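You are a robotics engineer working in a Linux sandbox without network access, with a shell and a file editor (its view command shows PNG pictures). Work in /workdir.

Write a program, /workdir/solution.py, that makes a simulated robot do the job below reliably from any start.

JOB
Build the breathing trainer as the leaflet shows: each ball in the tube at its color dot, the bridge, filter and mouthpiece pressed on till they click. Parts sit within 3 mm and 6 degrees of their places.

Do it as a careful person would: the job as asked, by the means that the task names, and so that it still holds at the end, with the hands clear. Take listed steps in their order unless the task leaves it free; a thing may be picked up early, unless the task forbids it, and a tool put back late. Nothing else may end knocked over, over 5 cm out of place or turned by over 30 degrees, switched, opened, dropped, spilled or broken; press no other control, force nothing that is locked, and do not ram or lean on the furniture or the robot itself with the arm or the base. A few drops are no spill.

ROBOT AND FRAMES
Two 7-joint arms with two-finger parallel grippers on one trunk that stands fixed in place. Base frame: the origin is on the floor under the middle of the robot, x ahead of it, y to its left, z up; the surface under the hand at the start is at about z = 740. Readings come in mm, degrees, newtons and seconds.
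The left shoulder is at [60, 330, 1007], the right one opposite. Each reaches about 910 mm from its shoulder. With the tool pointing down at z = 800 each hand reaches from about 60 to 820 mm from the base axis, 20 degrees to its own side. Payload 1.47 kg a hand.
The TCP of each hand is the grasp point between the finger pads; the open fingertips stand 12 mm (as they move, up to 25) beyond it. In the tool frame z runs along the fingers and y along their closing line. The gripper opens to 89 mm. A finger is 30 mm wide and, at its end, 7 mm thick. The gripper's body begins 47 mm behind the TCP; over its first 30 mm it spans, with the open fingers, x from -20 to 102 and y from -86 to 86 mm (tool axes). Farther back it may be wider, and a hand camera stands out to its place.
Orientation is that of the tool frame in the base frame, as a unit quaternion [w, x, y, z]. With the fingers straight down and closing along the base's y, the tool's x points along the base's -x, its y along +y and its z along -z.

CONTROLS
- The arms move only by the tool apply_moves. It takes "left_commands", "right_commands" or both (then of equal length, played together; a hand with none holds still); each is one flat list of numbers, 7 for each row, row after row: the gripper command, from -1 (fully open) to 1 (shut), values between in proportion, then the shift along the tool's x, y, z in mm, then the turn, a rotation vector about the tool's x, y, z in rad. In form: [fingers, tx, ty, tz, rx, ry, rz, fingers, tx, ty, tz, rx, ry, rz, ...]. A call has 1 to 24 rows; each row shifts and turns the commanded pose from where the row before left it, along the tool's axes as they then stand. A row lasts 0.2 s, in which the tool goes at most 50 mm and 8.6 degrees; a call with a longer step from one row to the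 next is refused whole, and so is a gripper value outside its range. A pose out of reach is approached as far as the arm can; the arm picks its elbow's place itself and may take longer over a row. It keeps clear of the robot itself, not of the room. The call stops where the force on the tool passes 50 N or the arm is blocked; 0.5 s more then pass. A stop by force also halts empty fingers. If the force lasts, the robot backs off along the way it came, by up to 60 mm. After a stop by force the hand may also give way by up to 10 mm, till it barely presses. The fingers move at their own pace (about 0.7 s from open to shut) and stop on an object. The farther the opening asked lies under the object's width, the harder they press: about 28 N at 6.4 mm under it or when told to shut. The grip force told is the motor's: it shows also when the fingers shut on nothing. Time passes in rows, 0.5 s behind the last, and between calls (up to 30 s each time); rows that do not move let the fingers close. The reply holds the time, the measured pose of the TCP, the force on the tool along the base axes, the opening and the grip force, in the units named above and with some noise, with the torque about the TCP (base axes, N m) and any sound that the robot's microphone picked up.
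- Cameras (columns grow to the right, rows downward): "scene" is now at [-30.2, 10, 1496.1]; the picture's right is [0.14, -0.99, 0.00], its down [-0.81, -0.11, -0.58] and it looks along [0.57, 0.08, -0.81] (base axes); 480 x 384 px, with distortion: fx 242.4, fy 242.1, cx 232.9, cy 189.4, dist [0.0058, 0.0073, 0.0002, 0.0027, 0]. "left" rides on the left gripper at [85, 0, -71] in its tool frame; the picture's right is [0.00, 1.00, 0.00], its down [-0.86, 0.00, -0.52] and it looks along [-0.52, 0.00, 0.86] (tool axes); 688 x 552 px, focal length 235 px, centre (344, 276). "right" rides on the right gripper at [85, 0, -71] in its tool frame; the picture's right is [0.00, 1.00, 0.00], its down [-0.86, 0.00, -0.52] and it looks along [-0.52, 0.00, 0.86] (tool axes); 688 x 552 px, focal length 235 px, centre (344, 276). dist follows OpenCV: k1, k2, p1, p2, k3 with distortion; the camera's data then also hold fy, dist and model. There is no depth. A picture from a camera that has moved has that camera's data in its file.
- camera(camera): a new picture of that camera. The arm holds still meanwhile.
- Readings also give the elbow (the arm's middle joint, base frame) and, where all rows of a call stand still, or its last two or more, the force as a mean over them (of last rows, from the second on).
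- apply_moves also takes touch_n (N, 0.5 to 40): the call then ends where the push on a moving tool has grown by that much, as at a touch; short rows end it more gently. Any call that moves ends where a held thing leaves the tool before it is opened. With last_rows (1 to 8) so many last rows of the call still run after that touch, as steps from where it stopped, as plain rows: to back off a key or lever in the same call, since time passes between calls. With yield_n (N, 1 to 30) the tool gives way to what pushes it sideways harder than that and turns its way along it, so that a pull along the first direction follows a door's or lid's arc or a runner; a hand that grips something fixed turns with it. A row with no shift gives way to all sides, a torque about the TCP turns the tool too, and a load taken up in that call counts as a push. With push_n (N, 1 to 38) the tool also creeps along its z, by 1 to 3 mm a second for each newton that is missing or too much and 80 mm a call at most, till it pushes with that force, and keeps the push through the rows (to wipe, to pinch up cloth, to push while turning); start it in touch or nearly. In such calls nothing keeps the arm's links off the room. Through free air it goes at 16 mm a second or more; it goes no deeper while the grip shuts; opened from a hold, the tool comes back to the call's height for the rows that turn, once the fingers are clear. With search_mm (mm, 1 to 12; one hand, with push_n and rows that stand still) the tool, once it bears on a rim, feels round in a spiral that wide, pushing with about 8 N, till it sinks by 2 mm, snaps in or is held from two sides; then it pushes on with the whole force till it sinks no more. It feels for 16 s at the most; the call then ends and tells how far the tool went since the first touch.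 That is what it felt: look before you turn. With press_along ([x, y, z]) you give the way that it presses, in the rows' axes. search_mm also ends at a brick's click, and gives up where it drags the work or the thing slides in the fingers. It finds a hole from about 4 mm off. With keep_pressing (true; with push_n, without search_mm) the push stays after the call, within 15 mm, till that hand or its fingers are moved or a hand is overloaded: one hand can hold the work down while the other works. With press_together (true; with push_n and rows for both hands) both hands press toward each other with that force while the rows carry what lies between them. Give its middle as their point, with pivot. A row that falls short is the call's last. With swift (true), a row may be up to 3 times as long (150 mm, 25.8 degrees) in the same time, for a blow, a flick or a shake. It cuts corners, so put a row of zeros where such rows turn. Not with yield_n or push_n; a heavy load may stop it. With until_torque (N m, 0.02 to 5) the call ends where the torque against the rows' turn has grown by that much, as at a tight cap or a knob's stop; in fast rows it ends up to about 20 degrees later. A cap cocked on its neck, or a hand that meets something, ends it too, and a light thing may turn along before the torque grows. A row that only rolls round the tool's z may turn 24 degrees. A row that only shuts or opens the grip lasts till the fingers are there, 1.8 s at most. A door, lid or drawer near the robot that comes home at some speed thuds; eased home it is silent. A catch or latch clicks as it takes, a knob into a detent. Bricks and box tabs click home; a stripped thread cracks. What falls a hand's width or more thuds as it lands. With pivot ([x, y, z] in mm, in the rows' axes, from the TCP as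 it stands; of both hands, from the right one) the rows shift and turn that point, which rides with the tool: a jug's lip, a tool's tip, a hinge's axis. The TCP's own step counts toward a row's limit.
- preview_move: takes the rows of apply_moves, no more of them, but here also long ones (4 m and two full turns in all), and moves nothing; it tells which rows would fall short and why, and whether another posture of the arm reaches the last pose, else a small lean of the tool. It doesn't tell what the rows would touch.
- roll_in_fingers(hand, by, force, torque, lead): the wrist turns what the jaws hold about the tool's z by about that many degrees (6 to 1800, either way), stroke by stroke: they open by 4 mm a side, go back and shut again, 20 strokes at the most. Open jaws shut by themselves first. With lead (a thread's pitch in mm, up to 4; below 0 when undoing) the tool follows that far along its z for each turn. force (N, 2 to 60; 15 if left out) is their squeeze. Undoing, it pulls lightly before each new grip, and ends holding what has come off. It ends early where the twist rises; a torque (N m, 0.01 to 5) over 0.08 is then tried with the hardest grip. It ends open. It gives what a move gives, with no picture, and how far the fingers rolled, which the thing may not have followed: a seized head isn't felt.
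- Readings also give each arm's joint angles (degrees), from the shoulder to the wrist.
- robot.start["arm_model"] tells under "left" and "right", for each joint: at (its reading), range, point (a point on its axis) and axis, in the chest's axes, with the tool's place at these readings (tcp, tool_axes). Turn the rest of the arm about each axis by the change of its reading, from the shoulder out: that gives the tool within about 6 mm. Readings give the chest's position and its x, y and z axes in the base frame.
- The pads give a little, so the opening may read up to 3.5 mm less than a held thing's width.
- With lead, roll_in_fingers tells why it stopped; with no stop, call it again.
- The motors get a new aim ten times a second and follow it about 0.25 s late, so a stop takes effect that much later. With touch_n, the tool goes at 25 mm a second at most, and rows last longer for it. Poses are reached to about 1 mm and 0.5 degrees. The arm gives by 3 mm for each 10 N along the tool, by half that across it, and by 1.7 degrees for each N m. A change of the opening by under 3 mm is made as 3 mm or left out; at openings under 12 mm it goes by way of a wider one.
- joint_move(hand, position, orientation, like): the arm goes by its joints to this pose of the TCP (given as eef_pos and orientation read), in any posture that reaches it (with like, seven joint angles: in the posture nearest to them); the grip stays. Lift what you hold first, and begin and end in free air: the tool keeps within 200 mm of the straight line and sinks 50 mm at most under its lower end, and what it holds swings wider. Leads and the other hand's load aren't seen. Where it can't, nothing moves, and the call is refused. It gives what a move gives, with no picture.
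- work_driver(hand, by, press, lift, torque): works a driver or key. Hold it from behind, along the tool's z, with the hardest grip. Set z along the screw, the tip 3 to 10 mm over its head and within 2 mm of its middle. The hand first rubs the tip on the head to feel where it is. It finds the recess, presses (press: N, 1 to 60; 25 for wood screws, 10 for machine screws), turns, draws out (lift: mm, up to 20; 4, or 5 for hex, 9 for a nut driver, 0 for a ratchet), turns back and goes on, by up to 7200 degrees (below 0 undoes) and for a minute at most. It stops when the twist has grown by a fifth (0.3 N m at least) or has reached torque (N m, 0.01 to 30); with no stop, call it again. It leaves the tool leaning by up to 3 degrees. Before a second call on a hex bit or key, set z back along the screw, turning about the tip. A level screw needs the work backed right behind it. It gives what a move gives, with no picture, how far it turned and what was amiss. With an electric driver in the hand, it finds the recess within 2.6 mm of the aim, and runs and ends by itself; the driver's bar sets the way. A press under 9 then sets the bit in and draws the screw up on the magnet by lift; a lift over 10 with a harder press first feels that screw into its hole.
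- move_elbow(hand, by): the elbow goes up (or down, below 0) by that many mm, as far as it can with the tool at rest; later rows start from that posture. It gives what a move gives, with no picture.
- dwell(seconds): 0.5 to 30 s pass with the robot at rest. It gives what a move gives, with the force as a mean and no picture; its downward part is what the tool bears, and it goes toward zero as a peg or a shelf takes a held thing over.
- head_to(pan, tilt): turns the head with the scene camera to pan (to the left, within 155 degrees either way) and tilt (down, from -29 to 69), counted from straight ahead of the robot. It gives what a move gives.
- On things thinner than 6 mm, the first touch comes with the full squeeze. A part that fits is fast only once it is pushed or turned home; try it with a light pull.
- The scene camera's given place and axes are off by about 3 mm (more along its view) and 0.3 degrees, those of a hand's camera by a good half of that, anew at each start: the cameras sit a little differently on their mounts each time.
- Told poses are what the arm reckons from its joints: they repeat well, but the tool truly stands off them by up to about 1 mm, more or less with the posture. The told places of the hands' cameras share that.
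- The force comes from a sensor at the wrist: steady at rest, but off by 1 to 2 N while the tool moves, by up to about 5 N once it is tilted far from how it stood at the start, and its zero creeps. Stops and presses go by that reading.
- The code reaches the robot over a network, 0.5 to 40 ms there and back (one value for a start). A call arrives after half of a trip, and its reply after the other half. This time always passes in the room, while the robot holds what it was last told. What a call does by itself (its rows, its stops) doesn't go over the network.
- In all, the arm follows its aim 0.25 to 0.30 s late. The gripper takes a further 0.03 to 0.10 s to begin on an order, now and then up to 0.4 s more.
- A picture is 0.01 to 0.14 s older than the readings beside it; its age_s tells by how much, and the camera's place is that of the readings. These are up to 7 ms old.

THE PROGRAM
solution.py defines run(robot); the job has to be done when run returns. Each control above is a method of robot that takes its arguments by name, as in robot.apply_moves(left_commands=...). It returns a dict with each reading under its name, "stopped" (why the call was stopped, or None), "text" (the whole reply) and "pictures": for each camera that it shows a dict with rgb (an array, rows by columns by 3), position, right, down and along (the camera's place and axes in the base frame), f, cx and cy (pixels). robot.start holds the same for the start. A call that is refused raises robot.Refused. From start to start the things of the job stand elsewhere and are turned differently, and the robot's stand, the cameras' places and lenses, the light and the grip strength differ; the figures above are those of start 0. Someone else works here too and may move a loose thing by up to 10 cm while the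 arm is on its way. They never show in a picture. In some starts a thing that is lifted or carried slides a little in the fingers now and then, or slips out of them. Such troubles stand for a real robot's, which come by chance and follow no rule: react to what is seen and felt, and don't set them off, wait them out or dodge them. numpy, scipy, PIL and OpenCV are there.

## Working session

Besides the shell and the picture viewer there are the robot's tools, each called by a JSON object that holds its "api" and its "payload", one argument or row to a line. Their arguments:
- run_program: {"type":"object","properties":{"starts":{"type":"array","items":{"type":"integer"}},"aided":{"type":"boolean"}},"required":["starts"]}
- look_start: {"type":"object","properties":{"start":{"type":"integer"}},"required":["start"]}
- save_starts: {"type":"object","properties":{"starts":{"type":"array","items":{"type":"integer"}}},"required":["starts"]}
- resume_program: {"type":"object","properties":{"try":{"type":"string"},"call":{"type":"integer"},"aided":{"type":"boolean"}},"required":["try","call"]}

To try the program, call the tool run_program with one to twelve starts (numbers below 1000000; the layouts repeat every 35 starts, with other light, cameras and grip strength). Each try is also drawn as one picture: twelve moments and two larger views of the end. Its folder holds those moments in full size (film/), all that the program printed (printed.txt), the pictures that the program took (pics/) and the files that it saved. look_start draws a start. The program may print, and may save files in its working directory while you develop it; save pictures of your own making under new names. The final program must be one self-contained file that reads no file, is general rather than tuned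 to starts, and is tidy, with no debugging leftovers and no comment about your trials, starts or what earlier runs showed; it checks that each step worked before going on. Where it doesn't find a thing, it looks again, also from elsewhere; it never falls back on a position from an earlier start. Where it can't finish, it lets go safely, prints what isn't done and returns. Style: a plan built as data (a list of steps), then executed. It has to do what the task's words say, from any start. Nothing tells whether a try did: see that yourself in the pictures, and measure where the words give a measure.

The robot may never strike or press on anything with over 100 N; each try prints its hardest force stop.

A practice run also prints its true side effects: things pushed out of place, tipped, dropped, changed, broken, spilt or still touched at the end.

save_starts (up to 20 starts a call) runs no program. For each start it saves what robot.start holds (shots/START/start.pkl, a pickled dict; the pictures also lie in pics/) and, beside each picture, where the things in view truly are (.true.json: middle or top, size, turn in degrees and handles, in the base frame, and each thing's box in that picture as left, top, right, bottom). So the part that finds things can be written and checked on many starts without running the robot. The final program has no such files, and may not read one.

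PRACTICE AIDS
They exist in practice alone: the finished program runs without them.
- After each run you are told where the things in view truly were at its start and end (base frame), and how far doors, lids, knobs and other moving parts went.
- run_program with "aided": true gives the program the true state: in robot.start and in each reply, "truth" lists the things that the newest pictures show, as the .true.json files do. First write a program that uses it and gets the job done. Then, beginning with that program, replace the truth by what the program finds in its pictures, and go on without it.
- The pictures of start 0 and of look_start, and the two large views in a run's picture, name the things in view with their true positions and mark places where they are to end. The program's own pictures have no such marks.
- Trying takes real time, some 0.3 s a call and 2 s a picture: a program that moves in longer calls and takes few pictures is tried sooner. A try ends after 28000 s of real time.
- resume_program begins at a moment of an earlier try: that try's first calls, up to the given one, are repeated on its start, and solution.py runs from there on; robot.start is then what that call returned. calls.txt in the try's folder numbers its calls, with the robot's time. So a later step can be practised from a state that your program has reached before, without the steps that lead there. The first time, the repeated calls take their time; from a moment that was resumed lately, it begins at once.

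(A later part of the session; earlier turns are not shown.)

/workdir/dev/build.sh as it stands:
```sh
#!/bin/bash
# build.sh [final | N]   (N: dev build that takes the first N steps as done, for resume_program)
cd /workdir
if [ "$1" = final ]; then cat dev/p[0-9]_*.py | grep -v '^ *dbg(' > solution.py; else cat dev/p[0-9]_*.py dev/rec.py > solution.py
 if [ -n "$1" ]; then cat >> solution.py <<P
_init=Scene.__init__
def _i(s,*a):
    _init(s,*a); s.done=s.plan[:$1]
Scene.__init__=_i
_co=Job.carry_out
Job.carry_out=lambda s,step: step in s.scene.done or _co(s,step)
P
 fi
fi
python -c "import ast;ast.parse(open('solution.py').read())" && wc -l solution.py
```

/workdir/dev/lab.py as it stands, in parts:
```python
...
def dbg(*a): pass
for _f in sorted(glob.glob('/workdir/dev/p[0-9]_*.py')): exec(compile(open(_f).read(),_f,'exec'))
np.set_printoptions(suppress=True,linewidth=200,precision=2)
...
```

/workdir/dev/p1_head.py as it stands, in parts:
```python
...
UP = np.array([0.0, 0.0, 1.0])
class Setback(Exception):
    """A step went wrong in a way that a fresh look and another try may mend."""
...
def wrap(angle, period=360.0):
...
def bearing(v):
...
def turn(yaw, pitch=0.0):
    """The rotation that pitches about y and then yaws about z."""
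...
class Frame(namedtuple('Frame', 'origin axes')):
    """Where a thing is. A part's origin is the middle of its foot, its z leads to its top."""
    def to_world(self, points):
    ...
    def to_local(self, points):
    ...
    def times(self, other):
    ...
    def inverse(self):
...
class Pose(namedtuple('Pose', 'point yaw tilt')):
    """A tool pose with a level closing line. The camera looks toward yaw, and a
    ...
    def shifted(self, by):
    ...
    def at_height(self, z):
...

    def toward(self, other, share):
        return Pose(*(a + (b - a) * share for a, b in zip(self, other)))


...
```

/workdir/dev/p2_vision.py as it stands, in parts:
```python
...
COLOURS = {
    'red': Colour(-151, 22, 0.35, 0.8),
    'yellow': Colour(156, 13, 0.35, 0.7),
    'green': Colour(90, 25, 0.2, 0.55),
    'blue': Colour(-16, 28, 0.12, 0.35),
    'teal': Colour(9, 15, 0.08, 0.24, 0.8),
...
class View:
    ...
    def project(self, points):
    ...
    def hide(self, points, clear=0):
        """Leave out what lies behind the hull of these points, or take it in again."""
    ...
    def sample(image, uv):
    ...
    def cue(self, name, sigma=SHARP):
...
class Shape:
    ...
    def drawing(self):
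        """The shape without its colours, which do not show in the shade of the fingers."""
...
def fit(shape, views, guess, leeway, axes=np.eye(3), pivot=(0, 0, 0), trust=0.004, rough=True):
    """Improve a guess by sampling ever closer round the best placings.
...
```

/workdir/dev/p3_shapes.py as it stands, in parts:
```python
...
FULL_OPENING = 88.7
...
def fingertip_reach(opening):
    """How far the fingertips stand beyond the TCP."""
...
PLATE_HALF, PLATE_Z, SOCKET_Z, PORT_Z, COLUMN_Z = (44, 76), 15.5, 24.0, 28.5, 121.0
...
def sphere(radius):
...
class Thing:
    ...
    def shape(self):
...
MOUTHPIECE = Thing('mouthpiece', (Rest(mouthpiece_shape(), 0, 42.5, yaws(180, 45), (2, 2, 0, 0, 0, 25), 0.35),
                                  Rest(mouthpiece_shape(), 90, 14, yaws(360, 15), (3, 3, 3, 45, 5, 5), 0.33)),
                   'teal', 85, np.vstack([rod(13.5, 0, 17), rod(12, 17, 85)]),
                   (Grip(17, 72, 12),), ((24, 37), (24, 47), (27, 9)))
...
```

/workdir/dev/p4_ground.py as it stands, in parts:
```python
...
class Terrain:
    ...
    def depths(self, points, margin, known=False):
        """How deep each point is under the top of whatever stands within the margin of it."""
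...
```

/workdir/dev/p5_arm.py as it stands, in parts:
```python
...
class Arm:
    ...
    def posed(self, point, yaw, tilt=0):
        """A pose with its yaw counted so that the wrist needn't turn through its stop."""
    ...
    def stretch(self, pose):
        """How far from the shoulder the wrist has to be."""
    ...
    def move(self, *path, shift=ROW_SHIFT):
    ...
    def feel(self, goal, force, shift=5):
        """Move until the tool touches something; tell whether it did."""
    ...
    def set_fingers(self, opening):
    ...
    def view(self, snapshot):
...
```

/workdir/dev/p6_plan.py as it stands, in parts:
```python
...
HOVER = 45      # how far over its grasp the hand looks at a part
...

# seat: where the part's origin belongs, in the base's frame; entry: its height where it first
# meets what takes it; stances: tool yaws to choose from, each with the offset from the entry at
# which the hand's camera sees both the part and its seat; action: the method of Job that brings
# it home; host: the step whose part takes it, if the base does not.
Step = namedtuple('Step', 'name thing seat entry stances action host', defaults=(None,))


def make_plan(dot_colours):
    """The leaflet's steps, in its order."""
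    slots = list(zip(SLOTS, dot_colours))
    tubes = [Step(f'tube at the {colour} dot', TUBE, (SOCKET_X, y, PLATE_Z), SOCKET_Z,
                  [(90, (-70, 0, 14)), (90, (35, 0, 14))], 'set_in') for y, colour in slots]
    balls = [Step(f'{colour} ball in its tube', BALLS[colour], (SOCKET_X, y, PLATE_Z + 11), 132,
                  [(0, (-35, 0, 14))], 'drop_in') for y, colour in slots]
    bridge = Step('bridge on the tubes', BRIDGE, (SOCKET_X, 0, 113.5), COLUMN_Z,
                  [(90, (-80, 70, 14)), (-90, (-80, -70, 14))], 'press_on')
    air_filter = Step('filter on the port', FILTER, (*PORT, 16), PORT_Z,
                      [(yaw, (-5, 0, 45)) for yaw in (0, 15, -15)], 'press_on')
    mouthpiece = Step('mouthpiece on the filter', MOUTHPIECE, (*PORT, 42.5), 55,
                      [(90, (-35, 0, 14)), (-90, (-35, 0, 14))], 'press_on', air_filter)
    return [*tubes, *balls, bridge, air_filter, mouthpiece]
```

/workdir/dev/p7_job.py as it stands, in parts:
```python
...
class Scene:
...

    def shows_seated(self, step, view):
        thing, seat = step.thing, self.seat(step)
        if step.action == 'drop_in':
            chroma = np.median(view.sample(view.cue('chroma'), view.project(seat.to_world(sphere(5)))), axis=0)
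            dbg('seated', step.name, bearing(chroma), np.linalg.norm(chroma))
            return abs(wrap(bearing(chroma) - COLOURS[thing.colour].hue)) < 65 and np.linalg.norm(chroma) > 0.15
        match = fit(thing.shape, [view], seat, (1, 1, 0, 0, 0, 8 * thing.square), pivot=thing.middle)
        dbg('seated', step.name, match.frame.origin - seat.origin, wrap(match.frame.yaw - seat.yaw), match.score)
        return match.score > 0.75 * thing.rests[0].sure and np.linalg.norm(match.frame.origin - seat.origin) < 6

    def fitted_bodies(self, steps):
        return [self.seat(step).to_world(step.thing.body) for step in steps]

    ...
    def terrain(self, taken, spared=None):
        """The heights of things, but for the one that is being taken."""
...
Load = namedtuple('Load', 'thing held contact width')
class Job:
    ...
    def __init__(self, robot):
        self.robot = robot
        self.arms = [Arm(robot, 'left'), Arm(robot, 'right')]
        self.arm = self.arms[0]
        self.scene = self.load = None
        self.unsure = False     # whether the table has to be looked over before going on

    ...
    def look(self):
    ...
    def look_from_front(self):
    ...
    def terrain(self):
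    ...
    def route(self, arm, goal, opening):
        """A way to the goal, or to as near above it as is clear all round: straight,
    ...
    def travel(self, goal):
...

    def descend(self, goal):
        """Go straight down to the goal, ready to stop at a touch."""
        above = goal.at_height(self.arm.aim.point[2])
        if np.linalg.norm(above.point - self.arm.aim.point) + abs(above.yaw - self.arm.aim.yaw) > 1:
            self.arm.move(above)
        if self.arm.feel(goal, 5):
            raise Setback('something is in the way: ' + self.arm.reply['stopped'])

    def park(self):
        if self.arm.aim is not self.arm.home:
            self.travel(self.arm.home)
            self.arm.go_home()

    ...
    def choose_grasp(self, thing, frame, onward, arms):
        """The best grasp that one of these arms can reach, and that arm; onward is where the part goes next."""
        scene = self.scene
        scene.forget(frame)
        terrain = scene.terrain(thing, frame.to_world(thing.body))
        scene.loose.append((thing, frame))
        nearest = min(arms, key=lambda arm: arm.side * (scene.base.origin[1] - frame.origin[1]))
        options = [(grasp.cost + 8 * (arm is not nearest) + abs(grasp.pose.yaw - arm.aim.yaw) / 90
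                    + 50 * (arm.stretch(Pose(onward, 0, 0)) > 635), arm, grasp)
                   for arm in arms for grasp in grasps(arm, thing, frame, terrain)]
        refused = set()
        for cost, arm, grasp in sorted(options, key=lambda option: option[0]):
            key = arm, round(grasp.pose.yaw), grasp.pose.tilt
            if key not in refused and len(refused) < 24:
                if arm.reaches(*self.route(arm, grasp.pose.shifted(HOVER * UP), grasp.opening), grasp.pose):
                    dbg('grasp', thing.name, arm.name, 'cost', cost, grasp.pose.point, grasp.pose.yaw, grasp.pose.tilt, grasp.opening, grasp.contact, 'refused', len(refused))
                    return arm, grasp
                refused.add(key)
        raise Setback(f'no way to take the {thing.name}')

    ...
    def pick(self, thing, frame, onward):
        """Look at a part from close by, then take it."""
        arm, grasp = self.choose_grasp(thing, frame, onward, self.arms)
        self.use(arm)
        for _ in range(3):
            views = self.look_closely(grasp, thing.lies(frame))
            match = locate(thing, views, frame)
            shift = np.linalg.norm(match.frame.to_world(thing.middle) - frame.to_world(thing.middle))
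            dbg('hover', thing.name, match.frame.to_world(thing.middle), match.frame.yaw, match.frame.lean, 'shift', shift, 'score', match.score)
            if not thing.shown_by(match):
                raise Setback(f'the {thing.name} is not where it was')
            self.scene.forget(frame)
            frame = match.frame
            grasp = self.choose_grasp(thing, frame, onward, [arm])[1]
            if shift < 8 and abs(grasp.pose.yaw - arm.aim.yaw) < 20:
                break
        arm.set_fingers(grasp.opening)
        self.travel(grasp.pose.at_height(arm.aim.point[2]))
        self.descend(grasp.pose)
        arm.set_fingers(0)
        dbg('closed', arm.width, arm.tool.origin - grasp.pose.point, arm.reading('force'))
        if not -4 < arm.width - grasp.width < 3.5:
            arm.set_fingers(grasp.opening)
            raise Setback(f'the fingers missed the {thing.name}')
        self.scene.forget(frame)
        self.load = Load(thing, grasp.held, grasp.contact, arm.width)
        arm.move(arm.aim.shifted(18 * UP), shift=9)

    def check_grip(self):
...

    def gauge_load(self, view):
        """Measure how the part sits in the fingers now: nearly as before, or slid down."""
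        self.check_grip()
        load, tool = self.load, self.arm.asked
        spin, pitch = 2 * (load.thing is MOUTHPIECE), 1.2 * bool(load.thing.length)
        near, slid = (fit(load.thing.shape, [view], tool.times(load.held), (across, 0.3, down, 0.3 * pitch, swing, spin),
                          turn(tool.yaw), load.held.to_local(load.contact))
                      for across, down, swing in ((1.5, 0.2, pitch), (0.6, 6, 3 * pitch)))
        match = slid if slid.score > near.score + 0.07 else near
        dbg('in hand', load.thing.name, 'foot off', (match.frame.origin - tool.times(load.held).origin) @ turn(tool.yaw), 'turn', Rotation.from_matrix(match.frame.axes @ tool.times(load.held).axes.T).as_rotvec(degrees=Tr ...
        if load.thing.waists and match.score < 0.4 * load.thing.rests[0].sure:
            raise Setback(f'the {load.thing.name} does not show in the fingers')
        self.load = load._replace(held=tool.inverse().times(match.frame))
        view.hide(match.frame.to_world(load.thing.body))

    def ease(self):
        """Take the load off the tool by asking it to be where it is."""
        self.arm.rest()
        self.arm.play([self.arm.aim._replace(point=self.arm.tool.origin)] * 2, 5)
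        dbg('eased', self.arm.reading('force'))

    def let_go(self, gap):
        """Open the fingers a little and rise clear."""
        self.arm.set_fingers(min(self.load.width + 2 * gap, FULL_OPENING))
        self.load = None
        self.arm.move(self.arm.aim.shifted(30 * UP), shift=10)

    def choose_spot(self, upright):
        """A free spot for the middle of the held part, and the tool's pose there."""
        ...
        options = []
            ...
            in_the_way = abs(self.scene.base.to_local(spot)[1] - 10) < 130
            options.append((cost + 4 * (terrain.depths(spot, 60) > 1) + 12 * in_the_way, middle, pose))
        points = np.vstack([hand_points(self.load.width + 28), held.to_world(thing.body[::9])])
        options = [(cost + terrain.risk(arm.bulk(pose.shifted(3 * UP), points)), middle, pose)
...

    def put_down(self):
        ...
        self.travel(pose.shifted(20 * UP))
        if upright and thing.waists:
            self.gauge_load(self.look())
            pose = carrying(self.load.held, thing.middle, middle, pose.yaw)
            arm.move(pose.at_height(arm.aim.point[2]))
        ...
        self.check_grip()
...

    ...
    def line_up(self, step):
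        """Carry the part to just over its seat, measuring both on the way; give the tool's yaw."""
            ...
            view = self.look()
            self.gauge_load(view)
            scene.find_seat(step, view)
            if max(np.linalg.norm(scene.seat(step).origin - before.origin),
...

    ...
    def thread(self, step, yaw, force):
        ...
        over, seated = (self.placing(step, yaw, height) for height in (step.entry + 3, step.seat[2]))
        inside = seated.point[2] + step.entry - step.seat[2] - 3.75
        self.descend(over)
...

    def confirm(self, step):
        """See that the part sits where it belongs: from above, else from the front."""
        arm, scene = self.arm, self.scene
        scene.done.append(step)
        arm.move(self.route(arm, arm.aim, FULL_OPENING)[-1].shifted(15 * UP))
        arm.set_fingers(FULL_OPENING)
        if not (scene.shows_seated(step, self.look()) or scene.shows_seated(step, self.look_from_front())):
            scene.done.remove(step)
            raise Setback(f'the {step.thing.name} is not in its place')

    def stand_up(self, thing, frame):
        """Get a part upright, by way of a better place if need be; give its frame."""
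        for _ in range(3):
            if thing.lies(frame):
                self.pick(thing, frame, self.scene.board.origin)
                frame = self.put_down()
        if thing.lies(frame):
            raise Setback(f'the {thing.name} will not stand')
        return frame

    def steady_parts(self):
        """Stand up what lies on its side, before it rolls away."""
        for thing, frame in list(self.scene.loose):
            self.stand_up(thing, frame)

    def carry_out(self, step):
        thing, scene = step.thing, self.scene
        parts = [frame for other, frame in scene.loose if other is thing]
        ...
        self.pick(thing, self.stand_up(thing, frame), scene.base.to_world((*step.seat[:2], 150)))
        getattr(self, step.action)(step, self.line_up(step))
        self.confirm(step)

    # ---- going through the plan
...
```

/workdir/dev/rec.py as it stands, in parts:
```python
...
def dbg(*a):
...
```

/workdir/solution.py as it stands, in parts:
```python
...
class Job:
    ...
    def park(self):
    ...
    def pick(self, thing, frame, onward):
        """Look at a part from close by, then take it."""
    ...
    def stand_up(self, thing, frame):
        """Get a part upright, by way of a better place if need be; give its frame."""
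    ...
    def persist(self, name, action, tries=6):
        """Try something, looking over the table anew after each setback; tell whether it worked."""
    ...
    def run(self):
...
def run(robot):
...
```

View /tmp/m.png

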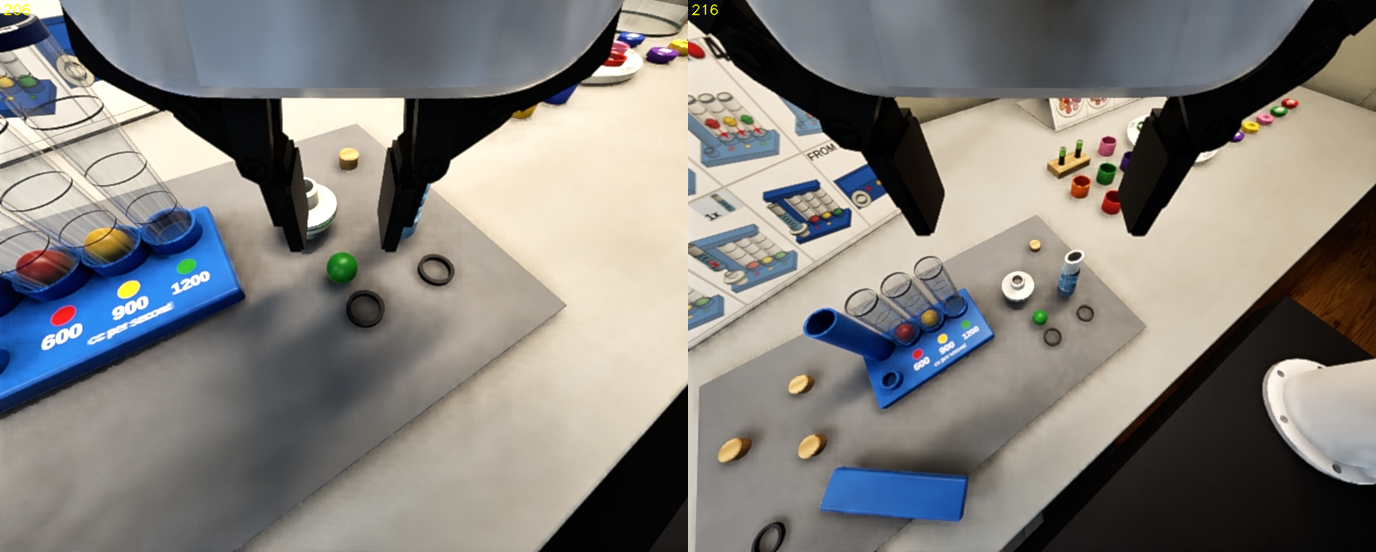

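```bash
cd /workdir && python - <<'E'
def sub(f,a,b):
    s=open(f).read(); assert s.count(a)==1,(f,a); open(f,'w').write(s.replace(a,b))
def between(f,a,b,new):
    s=open(f).read(); i=s.index(a); j=s.index(b,i); open(f,'w').write(s[:i]+new+s[j:])
P='dev/p6_plan.py'; J='dev/p7_job.py'
between(P,"# seat: where","\n\ndef make_plan",'''# seat: where the part's origin belongs, in the base's frame; entry: its height where it first
# meets what takes it; sinks: how far beyond that a light push takes it if it is lined up;
# stances: tool yaws to choose from, each with the offset from the entry at which the hand's camera
# sees both the part and its seat; action: the method of Job that brings it home; host: the step
# whose part takes it, if the base does not.
Step = namedtuple('Step', 'name thing seat entry sinks stances action host', defaults=(None,))
''')
sub(P,"PLATE_Z), SOCKET_Z,\n","PLATE_Z), SOCKET_Z, 4.5,\n")
sub(P,"PLATE_Z + 11), 132,","PLATE_Z + 11), 132, 0,")
sub(P,"113.5), COLUMN_Z,","113.5), COLUMN_Z, 4,")
sub(P,"16), PORT_Z,","16), PORT_Z, 8,")
sub(P,"42.5), 55,","42.5), 55, 3.75,")
sub(J,"step.seat[2] - 3.75","step.seat[2] - step.sinks")
between(J,"    def gauge_load","    def ease",'''    def gauge_load(self, view):
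        """Measure how the part sits in the fingers now, nearly as before or slid; tell whether it shows."""
        self.check_grip()
        load, tool = self.load, self.arm.asked
        if load.thing.shape.spherical:
            return True
        body = load.held.to_world(load.thing.body)
        view.hide(tool.to_world(body[abs(body[:, 1]) < load.width / 2 - 1]), clear=1)
        near, slid = (fit(load.thing.shape.drawing(), [view], tool.times(load.held),
                          (across, 0.3, down, 0.4, swing, 6 * (load.thing is MOUTHPIECE)),
                          turn(tool.yaw), load.held.to_local(load.contact))
                      for across, down, swing in ((1.5, 0.3, 1.2), (0.6, 5, 3.6)))
        match = slid if slid.score > max(1.15 * near.score + 0.02, 0.25) else near
        dbg('in hand', load.thing.name, 'foot off', (match.frame.origin - tool.times(load.held).origin) @ turn(tool.yaw), 'turn', Rotation.from_matrix(match.frame.axes @ tool.times(load.held).axes.T).as_rotvec(degrees=True) @ turn(tool.yaw), 'score', near.score, slid.score, 'w', self.arm.width, 'SLID' * (match is slid))
        if match.score < 0.12:
            return False
        self.load = load._replace(held=tool.inverse().times(match.frame))
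        view.hide(match.frame.to_world(load.thing.body))
        return True

''')
sub(J,'''            self.gauge_load(view)
            scene.find_seat''','''            if not self.gauge_load(view):
                raise Setback(f'the {step.thing.name} does not show in the fingers')
            scene.find_seat''')
sub(J,'''        if upright and thing.waists:
            self.gauge_load(self.look())
            pose =''','''        if upright and thing.waists and self.gauge_load(self.look()):
            pose =''')
between(J,"    def descend","    def park",'''    def descend(self, goal, slack=0):
        """Go straight down to the goal, or to just over whatever is met within the slack of it."""
        arm = self.arm
        above = goal.at_height(arm.aim.point[2])
        if np.linalg.norm(above.point - arm.aim.point) + abs(above.yaw - arm.aim.yaw) > 1:
            arm.move(above)
        if arm.feel(goal, 5):
            if arm.tool.origin[2] > goal.point[2] + slack or not slack:
                raise Setback(f'something is in the way of the {arm.name} hand')
            arm.move(arm.aim.shifted(2 * UP))

''')
sub(J,'''        self.descend(grasp.pose)
''','''        self.tried.append(grasp.pose)
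        self.descend(grasp.pose, slack=3)
''')
sub(J,'''        self.load = Load(thing, grasp.held, grasp.contact, arm.width)
''','''        off = grasp.pose.frame.to_local(arm.tool.origin) * (1, 0, 1)
        self.load = Load(thing, Frame(grasp.held.origin - off, grasp.held.axes), grasp.contact, arm.width)
''')
sub(J,'''                    + 50 * (arm.stretch(Pose(onward, 0, 0)) > 635), arm, grasp)
''','''                    + 50 * (arm.stretch(Pose(onward, 0, 0)) > 635)
                    + 20 * sum(grasp.pose.resembles(pose) for pose in self.tried), arm, grasp)
''')
sub(J,'''        self.unsure = False     # whether''','''        self.tried = []         # the poses of all grasps so far
        self.unsure = False     # whether''')
sub('dev/p1_head.py','''    def toward(self''','''    def resembles(self, other):
        return (np.linalg.norm(self.point - other.point) < 12 and abs(wrap(self.yaw - other.yaw, 180)) < 25
                and abs(abs(self.tilt) - abs(other.tilt)) < 8)

    def toward(self''')
sub(J,'''            options.append((cost + 4 * (terrain.depths(spot, 60) > 1) + 12 * in_the_way, middle, pose))
''','''            crowded = sum(terrain.depths(spot, margin) > 1 for margin in (45, 60, 90))
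            options.append((cost + 2 * crowded + 12 * in_the_way, middle, pose))
''')
# seated check gives the frame; straighten
between(J,"    def shows_seated","    def fitted_bodies",'''    def seated(self, step, view):
        """The frame of the step's part if the view shows it in its place, else None."""
        thing, seat = step.thing, self.seat(step)
        if step.action == 'drop_in':
            chroma = np.median(view.sample(view.cue('chroma'), view.project(seat.to_world(sphere(5)))), axis=0)
            dbg('seated', step.name, bearing(chroma), np.linalg.norm(chroma))
            shown = abs(wrap(bearing(chroma) - COLOURS[thing.colour].hue)) < 65 and np.linalg.norm(chroma) > 0.15
            return seat if shown else None
        match = fit(thing.shape, [view], seat, (1, 1, 0, 0, 0, 8 * thing.square), pivot=thing.middle)
        dbg('seated', step.name, match.frame.origin - seat.origin, wrap(match.frame.yaw - seat.yaw), match.score)
        if match.score < 0.75 * thing.rests[0].sure or np.linalg.norm(match.frame.origin - seat.origin) > 6:
            return None
        if thing is MOUTHPIECE:
            match = fit(thing.shape.drawing(), [view], match.frame, (1, 1, 1, 1, 1, 6), pivot=thing.middle, trust=0.001)
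            dbg('   edges', match.frame.origin - seat.origin, wrap(match.frame.yaw - seat.yaw), match.score)
        return match.frame

''')
between(J,"    def confirm","    def stand_up",'''    def confirm(self, step):
        """See that the part sits where it belongs: from above, else from the front; give its frame."""
        arm, scene = self.arm, self.scene
        scene.done.append(step)
        arm.move(self.route(arm, arm.aim, FULL_OPENING)[-1].shifted(15 * UP))
        arm.set_fingers(FULL_OPENING)
        frame = scene.seated(step, self.look()) or scene.seated(step, self.look_from_front())
        scene.done.pop()
        if not frame:
            raise Setback(f'the {step.thing.name} is not in its place')
        return frame

    def straighten(self, step, frame, yaw):
        """Take hold of a seated part that stands askew, and twist it into line with the base."""
        arm, grip = self.arm, step.thing.grips[0]
        askew = wrap(frame.yaw - self.scene.base.yaw, 180)
        point = frame.to_world(grip.height * UP) + (fingertip_reach(grip.width) - grip.bite) * UP
        pose = arm.posed(point, self.scene.base.yaw + yaw + askew)
        arm.set_fingers(grip.width + 12)
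        self.travel(pose.shifted(HOVER * UP))
        self.descend(pose)
        arm.set_fingers(0)
        arm.move(*[pose._replace(yaw=pose.yaw - askew * share) for share in (0.5, 1, 1)])
        self.ease()
        self.let_go(3.5)

''')
sub(J,'''        getattr(self, step.action)(step, self.line_up(step))
        self.confirm(step)
''','''        yaw = self.line_up(step)
        getattr(self, step.action)(step, yaw)
        frame = self.confirm(step)
        scene.done.append(step)
        for _ in range(2):
            if thing is MOUTHPIECE and abs(wrap(frame.yaw - scene.base.yaw, 180)) > 3:
                self.straighten(step, frame, yaw)
                frame = self.confirm(step)
''')
sub(J,"self.arm.set_fingers(min(self.load.width + 2 * gap, FULL_OPENING))","self.arm.set_fingers(min(self.arm.width + 2 * gap, FULL_OPENING))")
E
grep -n "let_go\|load.width" dev/p7_job.py
```

```text
346:        view.hide(tool.to_world(body[abs(body[:, 1]) < load.width / 2 - 1]), clear=1)
365:    def let_go(self, gap):
384:        points = np.vstack([hand_points(self.load.width + 28), held.to_world(thing.body[::9])])
398:        upright = not thing.waists or can_stand(self.load.held, self.load.width)
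412:        self.let_go(14)
494:        self.let_go(6)
500:        self.let_go(5)
509:        self.let_go(3.5 if step.thing is MOUTHPIECE else 5)
548:        self.let_go(3.5)
595:            self.let_go(8)
```

```bash
cd /workdir && cat > dev/ed.py <<'E'
def sub(f,a,b):
    s=open(f).read(); assert s.count(a)==1,(f,a,s.count(a)); open(f,'w').write(s.replace(a,b))
def between(f,a,b,new):
    s=open(f).read(); i=s.index(a); j=s.index(b,i); open(f,'w').write(s[:i]+new+s[j:])
H,V,S,G,A,P,J=['/workdir/dev/'+n+'.py' for n in 'p1_head p2_vision p3_shapes p4_ground p5_arm p6_plan p7_job'.split()]
E
cd dev && python - <<'E'
from ed import *
between(J,"    def look_from_front","    # ---- getting about",'''    def views_of_base(self):
        """One view after the other: from just over where the hand is, then from the front."""
        arm, base = self.arm, self.scene.base
        arm.move(self.route(arm, arm.aim, FULL_OPENING)[-1].shifted(15 * UP))
        arm.set_fingers(FULL_OPENING)
        yield self.look()
        for yaw in (0, 40, -40):
            self.travel(arm.posed(base.to_world((-30, 0, 235)), base.yaw + yaw * arm.side))
            yield self.look()

''')
between(J,"    def confirm","    def stand_up",'''    def confirm(self, step):
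        """See that the part sits where it belongs; give its frame."""
        for view in self.views_of_base():
            frame = self.scene.seated(step, view)
            if frame:
                return frame
        self.scene.done.remove(step)
        raise Setback(f'the {step.thing.name} is not in its place')

    def straighten(self, thing, frame, askew):
        """Take hold of a seated part that stands askew, and twist it into line with the base."""
        arm, grip = self.arm, thing.grips[0]
        point = frame.to_world((grip.height + fingertip_reach(grip.width) - grip.bite) * UP)
        pose = arm.posed(point, self.scene.base.yaw + askew + 90 * arm.side)
        arm.set_fingers(grip.width + 12)
        self.travel(pose.shifted(HOVER * UP))
        self.descend(pose)
        arm.set_fingers(0)
        arm.move(pose._replace(yaw=pose.yaw - askew))
        self.ease()
        self.let_go(3.5)

''')
between(J,"    def carry_out","    # ---- going through",'''    def fetch(self, step):
        thing, scene = step.thing, self.scene
        parts = [frame for other, frame in scene.loose if other is thing]
        if not parts:
            raise Setback(f'the {thing.name} is not to be seen')
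        frame = min(parts, key=lambda frame: 5 * frame.lean + np.linalg.norm(frame.origin - scene.base.origin))
        self.pick(thing, self.stand_up(thing, frame), scene.base.to_world((*step.seat[:2], 150)))

    def carry_out(self, step):
        if step not in self.scene.done:
            self.fetch(step)
            getattr(self, step.action)(step, self.line_up(step))
            self.scene.done.append(step)
        for _ in range(3):
            frame = self.confirm(step)
            askew = wrap(frame.yaw - self.scene.base.yaw, 180)
            if step.thing is not MOUTHPIECE or abs(askew) < 3:
                return
            self.straighten(step.thing, frame, askew)
        raise Setback(f'the {step.thing.name} stays askew')

''')
between(J,"        scene = self.scene\n        self.persist('standing","\n\ndef run(robot)",'''        self.persist('standing parts up', self.steady_parts, 3)
        steps = list(self.scene.plan)
        while steps and self.persist(steps[0].name, partial(self.carry_out, steps[0])):
            del steps[0]
        with suppress(Setback, self.robot.Refused):
            self.park()
        for step in steps:
            print('not done:', step.name)
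''')
E
cd .. && dev/build.sh 8 && cat >> solution.py <<'E'
_pl=Job.placing
def _p(s,step,yaw,h):
    p=_pl(s,step,yaw,h); return p._replace(yaw=p.yaw+9)
Job.placing=_p
E
grep -n "grasp mouthpiece" runs/019_start218/dbg.txt | tail -2 | cut -c1-80; sed -n 325,332p runs/019_start218/calls.txt
```

```text
1700 solution.py
178:[329] grasp mouthpiece right cost 0.88 [ 514.63 -247.11  834.  ] -53.8 0 33 
181:[334] grasp mouthpiece right cost 0.29 [ 514.78 -246.18  834.  ] -61.47 0 33
325 418.4 s apply_moves
326 419.5 s apply_moves
327 420.5 s dwell
328 420.6 s camera
329 420.8 s preview_move
330 422.1 s apply_moves
331 425.1 s apply_moves
332 426.1 s dwell
```

```bash
cd /workdir && ls && cat dev/build.sh && tail -30 solution.py && wc -l dev/p[0-9]_*.py
```

```text
dev
pics
runs
shots
solution.py
start0
#!/bin/bash
# build.sh [final | N]   (N: dev build that takes the first N steps as done, for resume_program)
cd /workdir
if [ "$1" = final ]; then cat dev/p[0-9]_*.py | grep -v '^ *dbg(' > solution.py; else cat dev/p[0-9]_*.py dev/rec.py > solution.py
 if [ -n "$1" ]; then cat >> solution.py <<P
_init=Scene.__init__
def _i(s,*a):
    _init(s,*a); s.done=s.plan[:$1]
Scene.__init__=_i
_co=Job.carry_out
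Job.carry_out=lambda s,step: step in s.scene.done or _co(s,step)
P
 fi
fi
python -c "import ast;ast.parse(open('solution.py').read())" && wc -l solution.py
def dbg(*a):
    _LOG.write(f'[{len(_REC[0].log)-1 if _REC[0] else 0}] '+' '.join(str(np.round(x,2)) if isinstance(x,(np.ndarray,float,np.floating)) else str(x) for x in a)+'\n'); _LOG.flush()
np.set_printoptions(suppress=True,linewidth=200)
_FITS=[]
_fit=fit
def fit(shape,views,guess,*a,**k):
    m=_fit(shape,views,guess,*a,**k)
    if True:
        name=[t.name for t in (BOARD,LEAFLET,BASE,TUBE,BRIDGE,FILTER,MOUTHPIECE,*BALLS.values()) if any(r.shape is shape for r in t.rests)]
        _FITS.append((len(_REC[0].log)-1,name[0] if name else '',len(views),tuple(views[-1].camera),tuple(guess),tuple(m.frame),m.score))
    return m
_run=run
def run(robot):
    r=_Rec(robot); _REC[0]=r; t=_tm.time()
    try: _run(r)
    except Exception:
        dbg(_tb.format_exc()); raise
    finally:
        dbg('wall',_tm.time()-t,'cpu',_tm.process_time())
        _pk.dump(r.log,open('rec.pkl','wb')); _pk.dump(_FITS,open('fits.pkl','wb'))
_init=Scene.__init__
def _i(s,*a):
    _init(s,*a); s.done=s.plan[:8]
Scene.__init__=_i
_co=Job.carry_out
Job.carry_out=lambda s,step: step in s.scene.done or _co(s,step)
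_pl=Job.placing
def _p(s,step,yaw,h):
    p=_pl(s,step,yaw,h); return p._replace(yaw=p.yaw+9)
Job.placing=_p
  105 dev/p1_head.py
  311 dev/p2_vision.py
  266 dev/p3_shapes.py
   79 dev/p4_ground.py
  167 dev/p5_arm.py
   85 dev/p6_plan.py
  641 dev/p7_job.py
 1654 total
```

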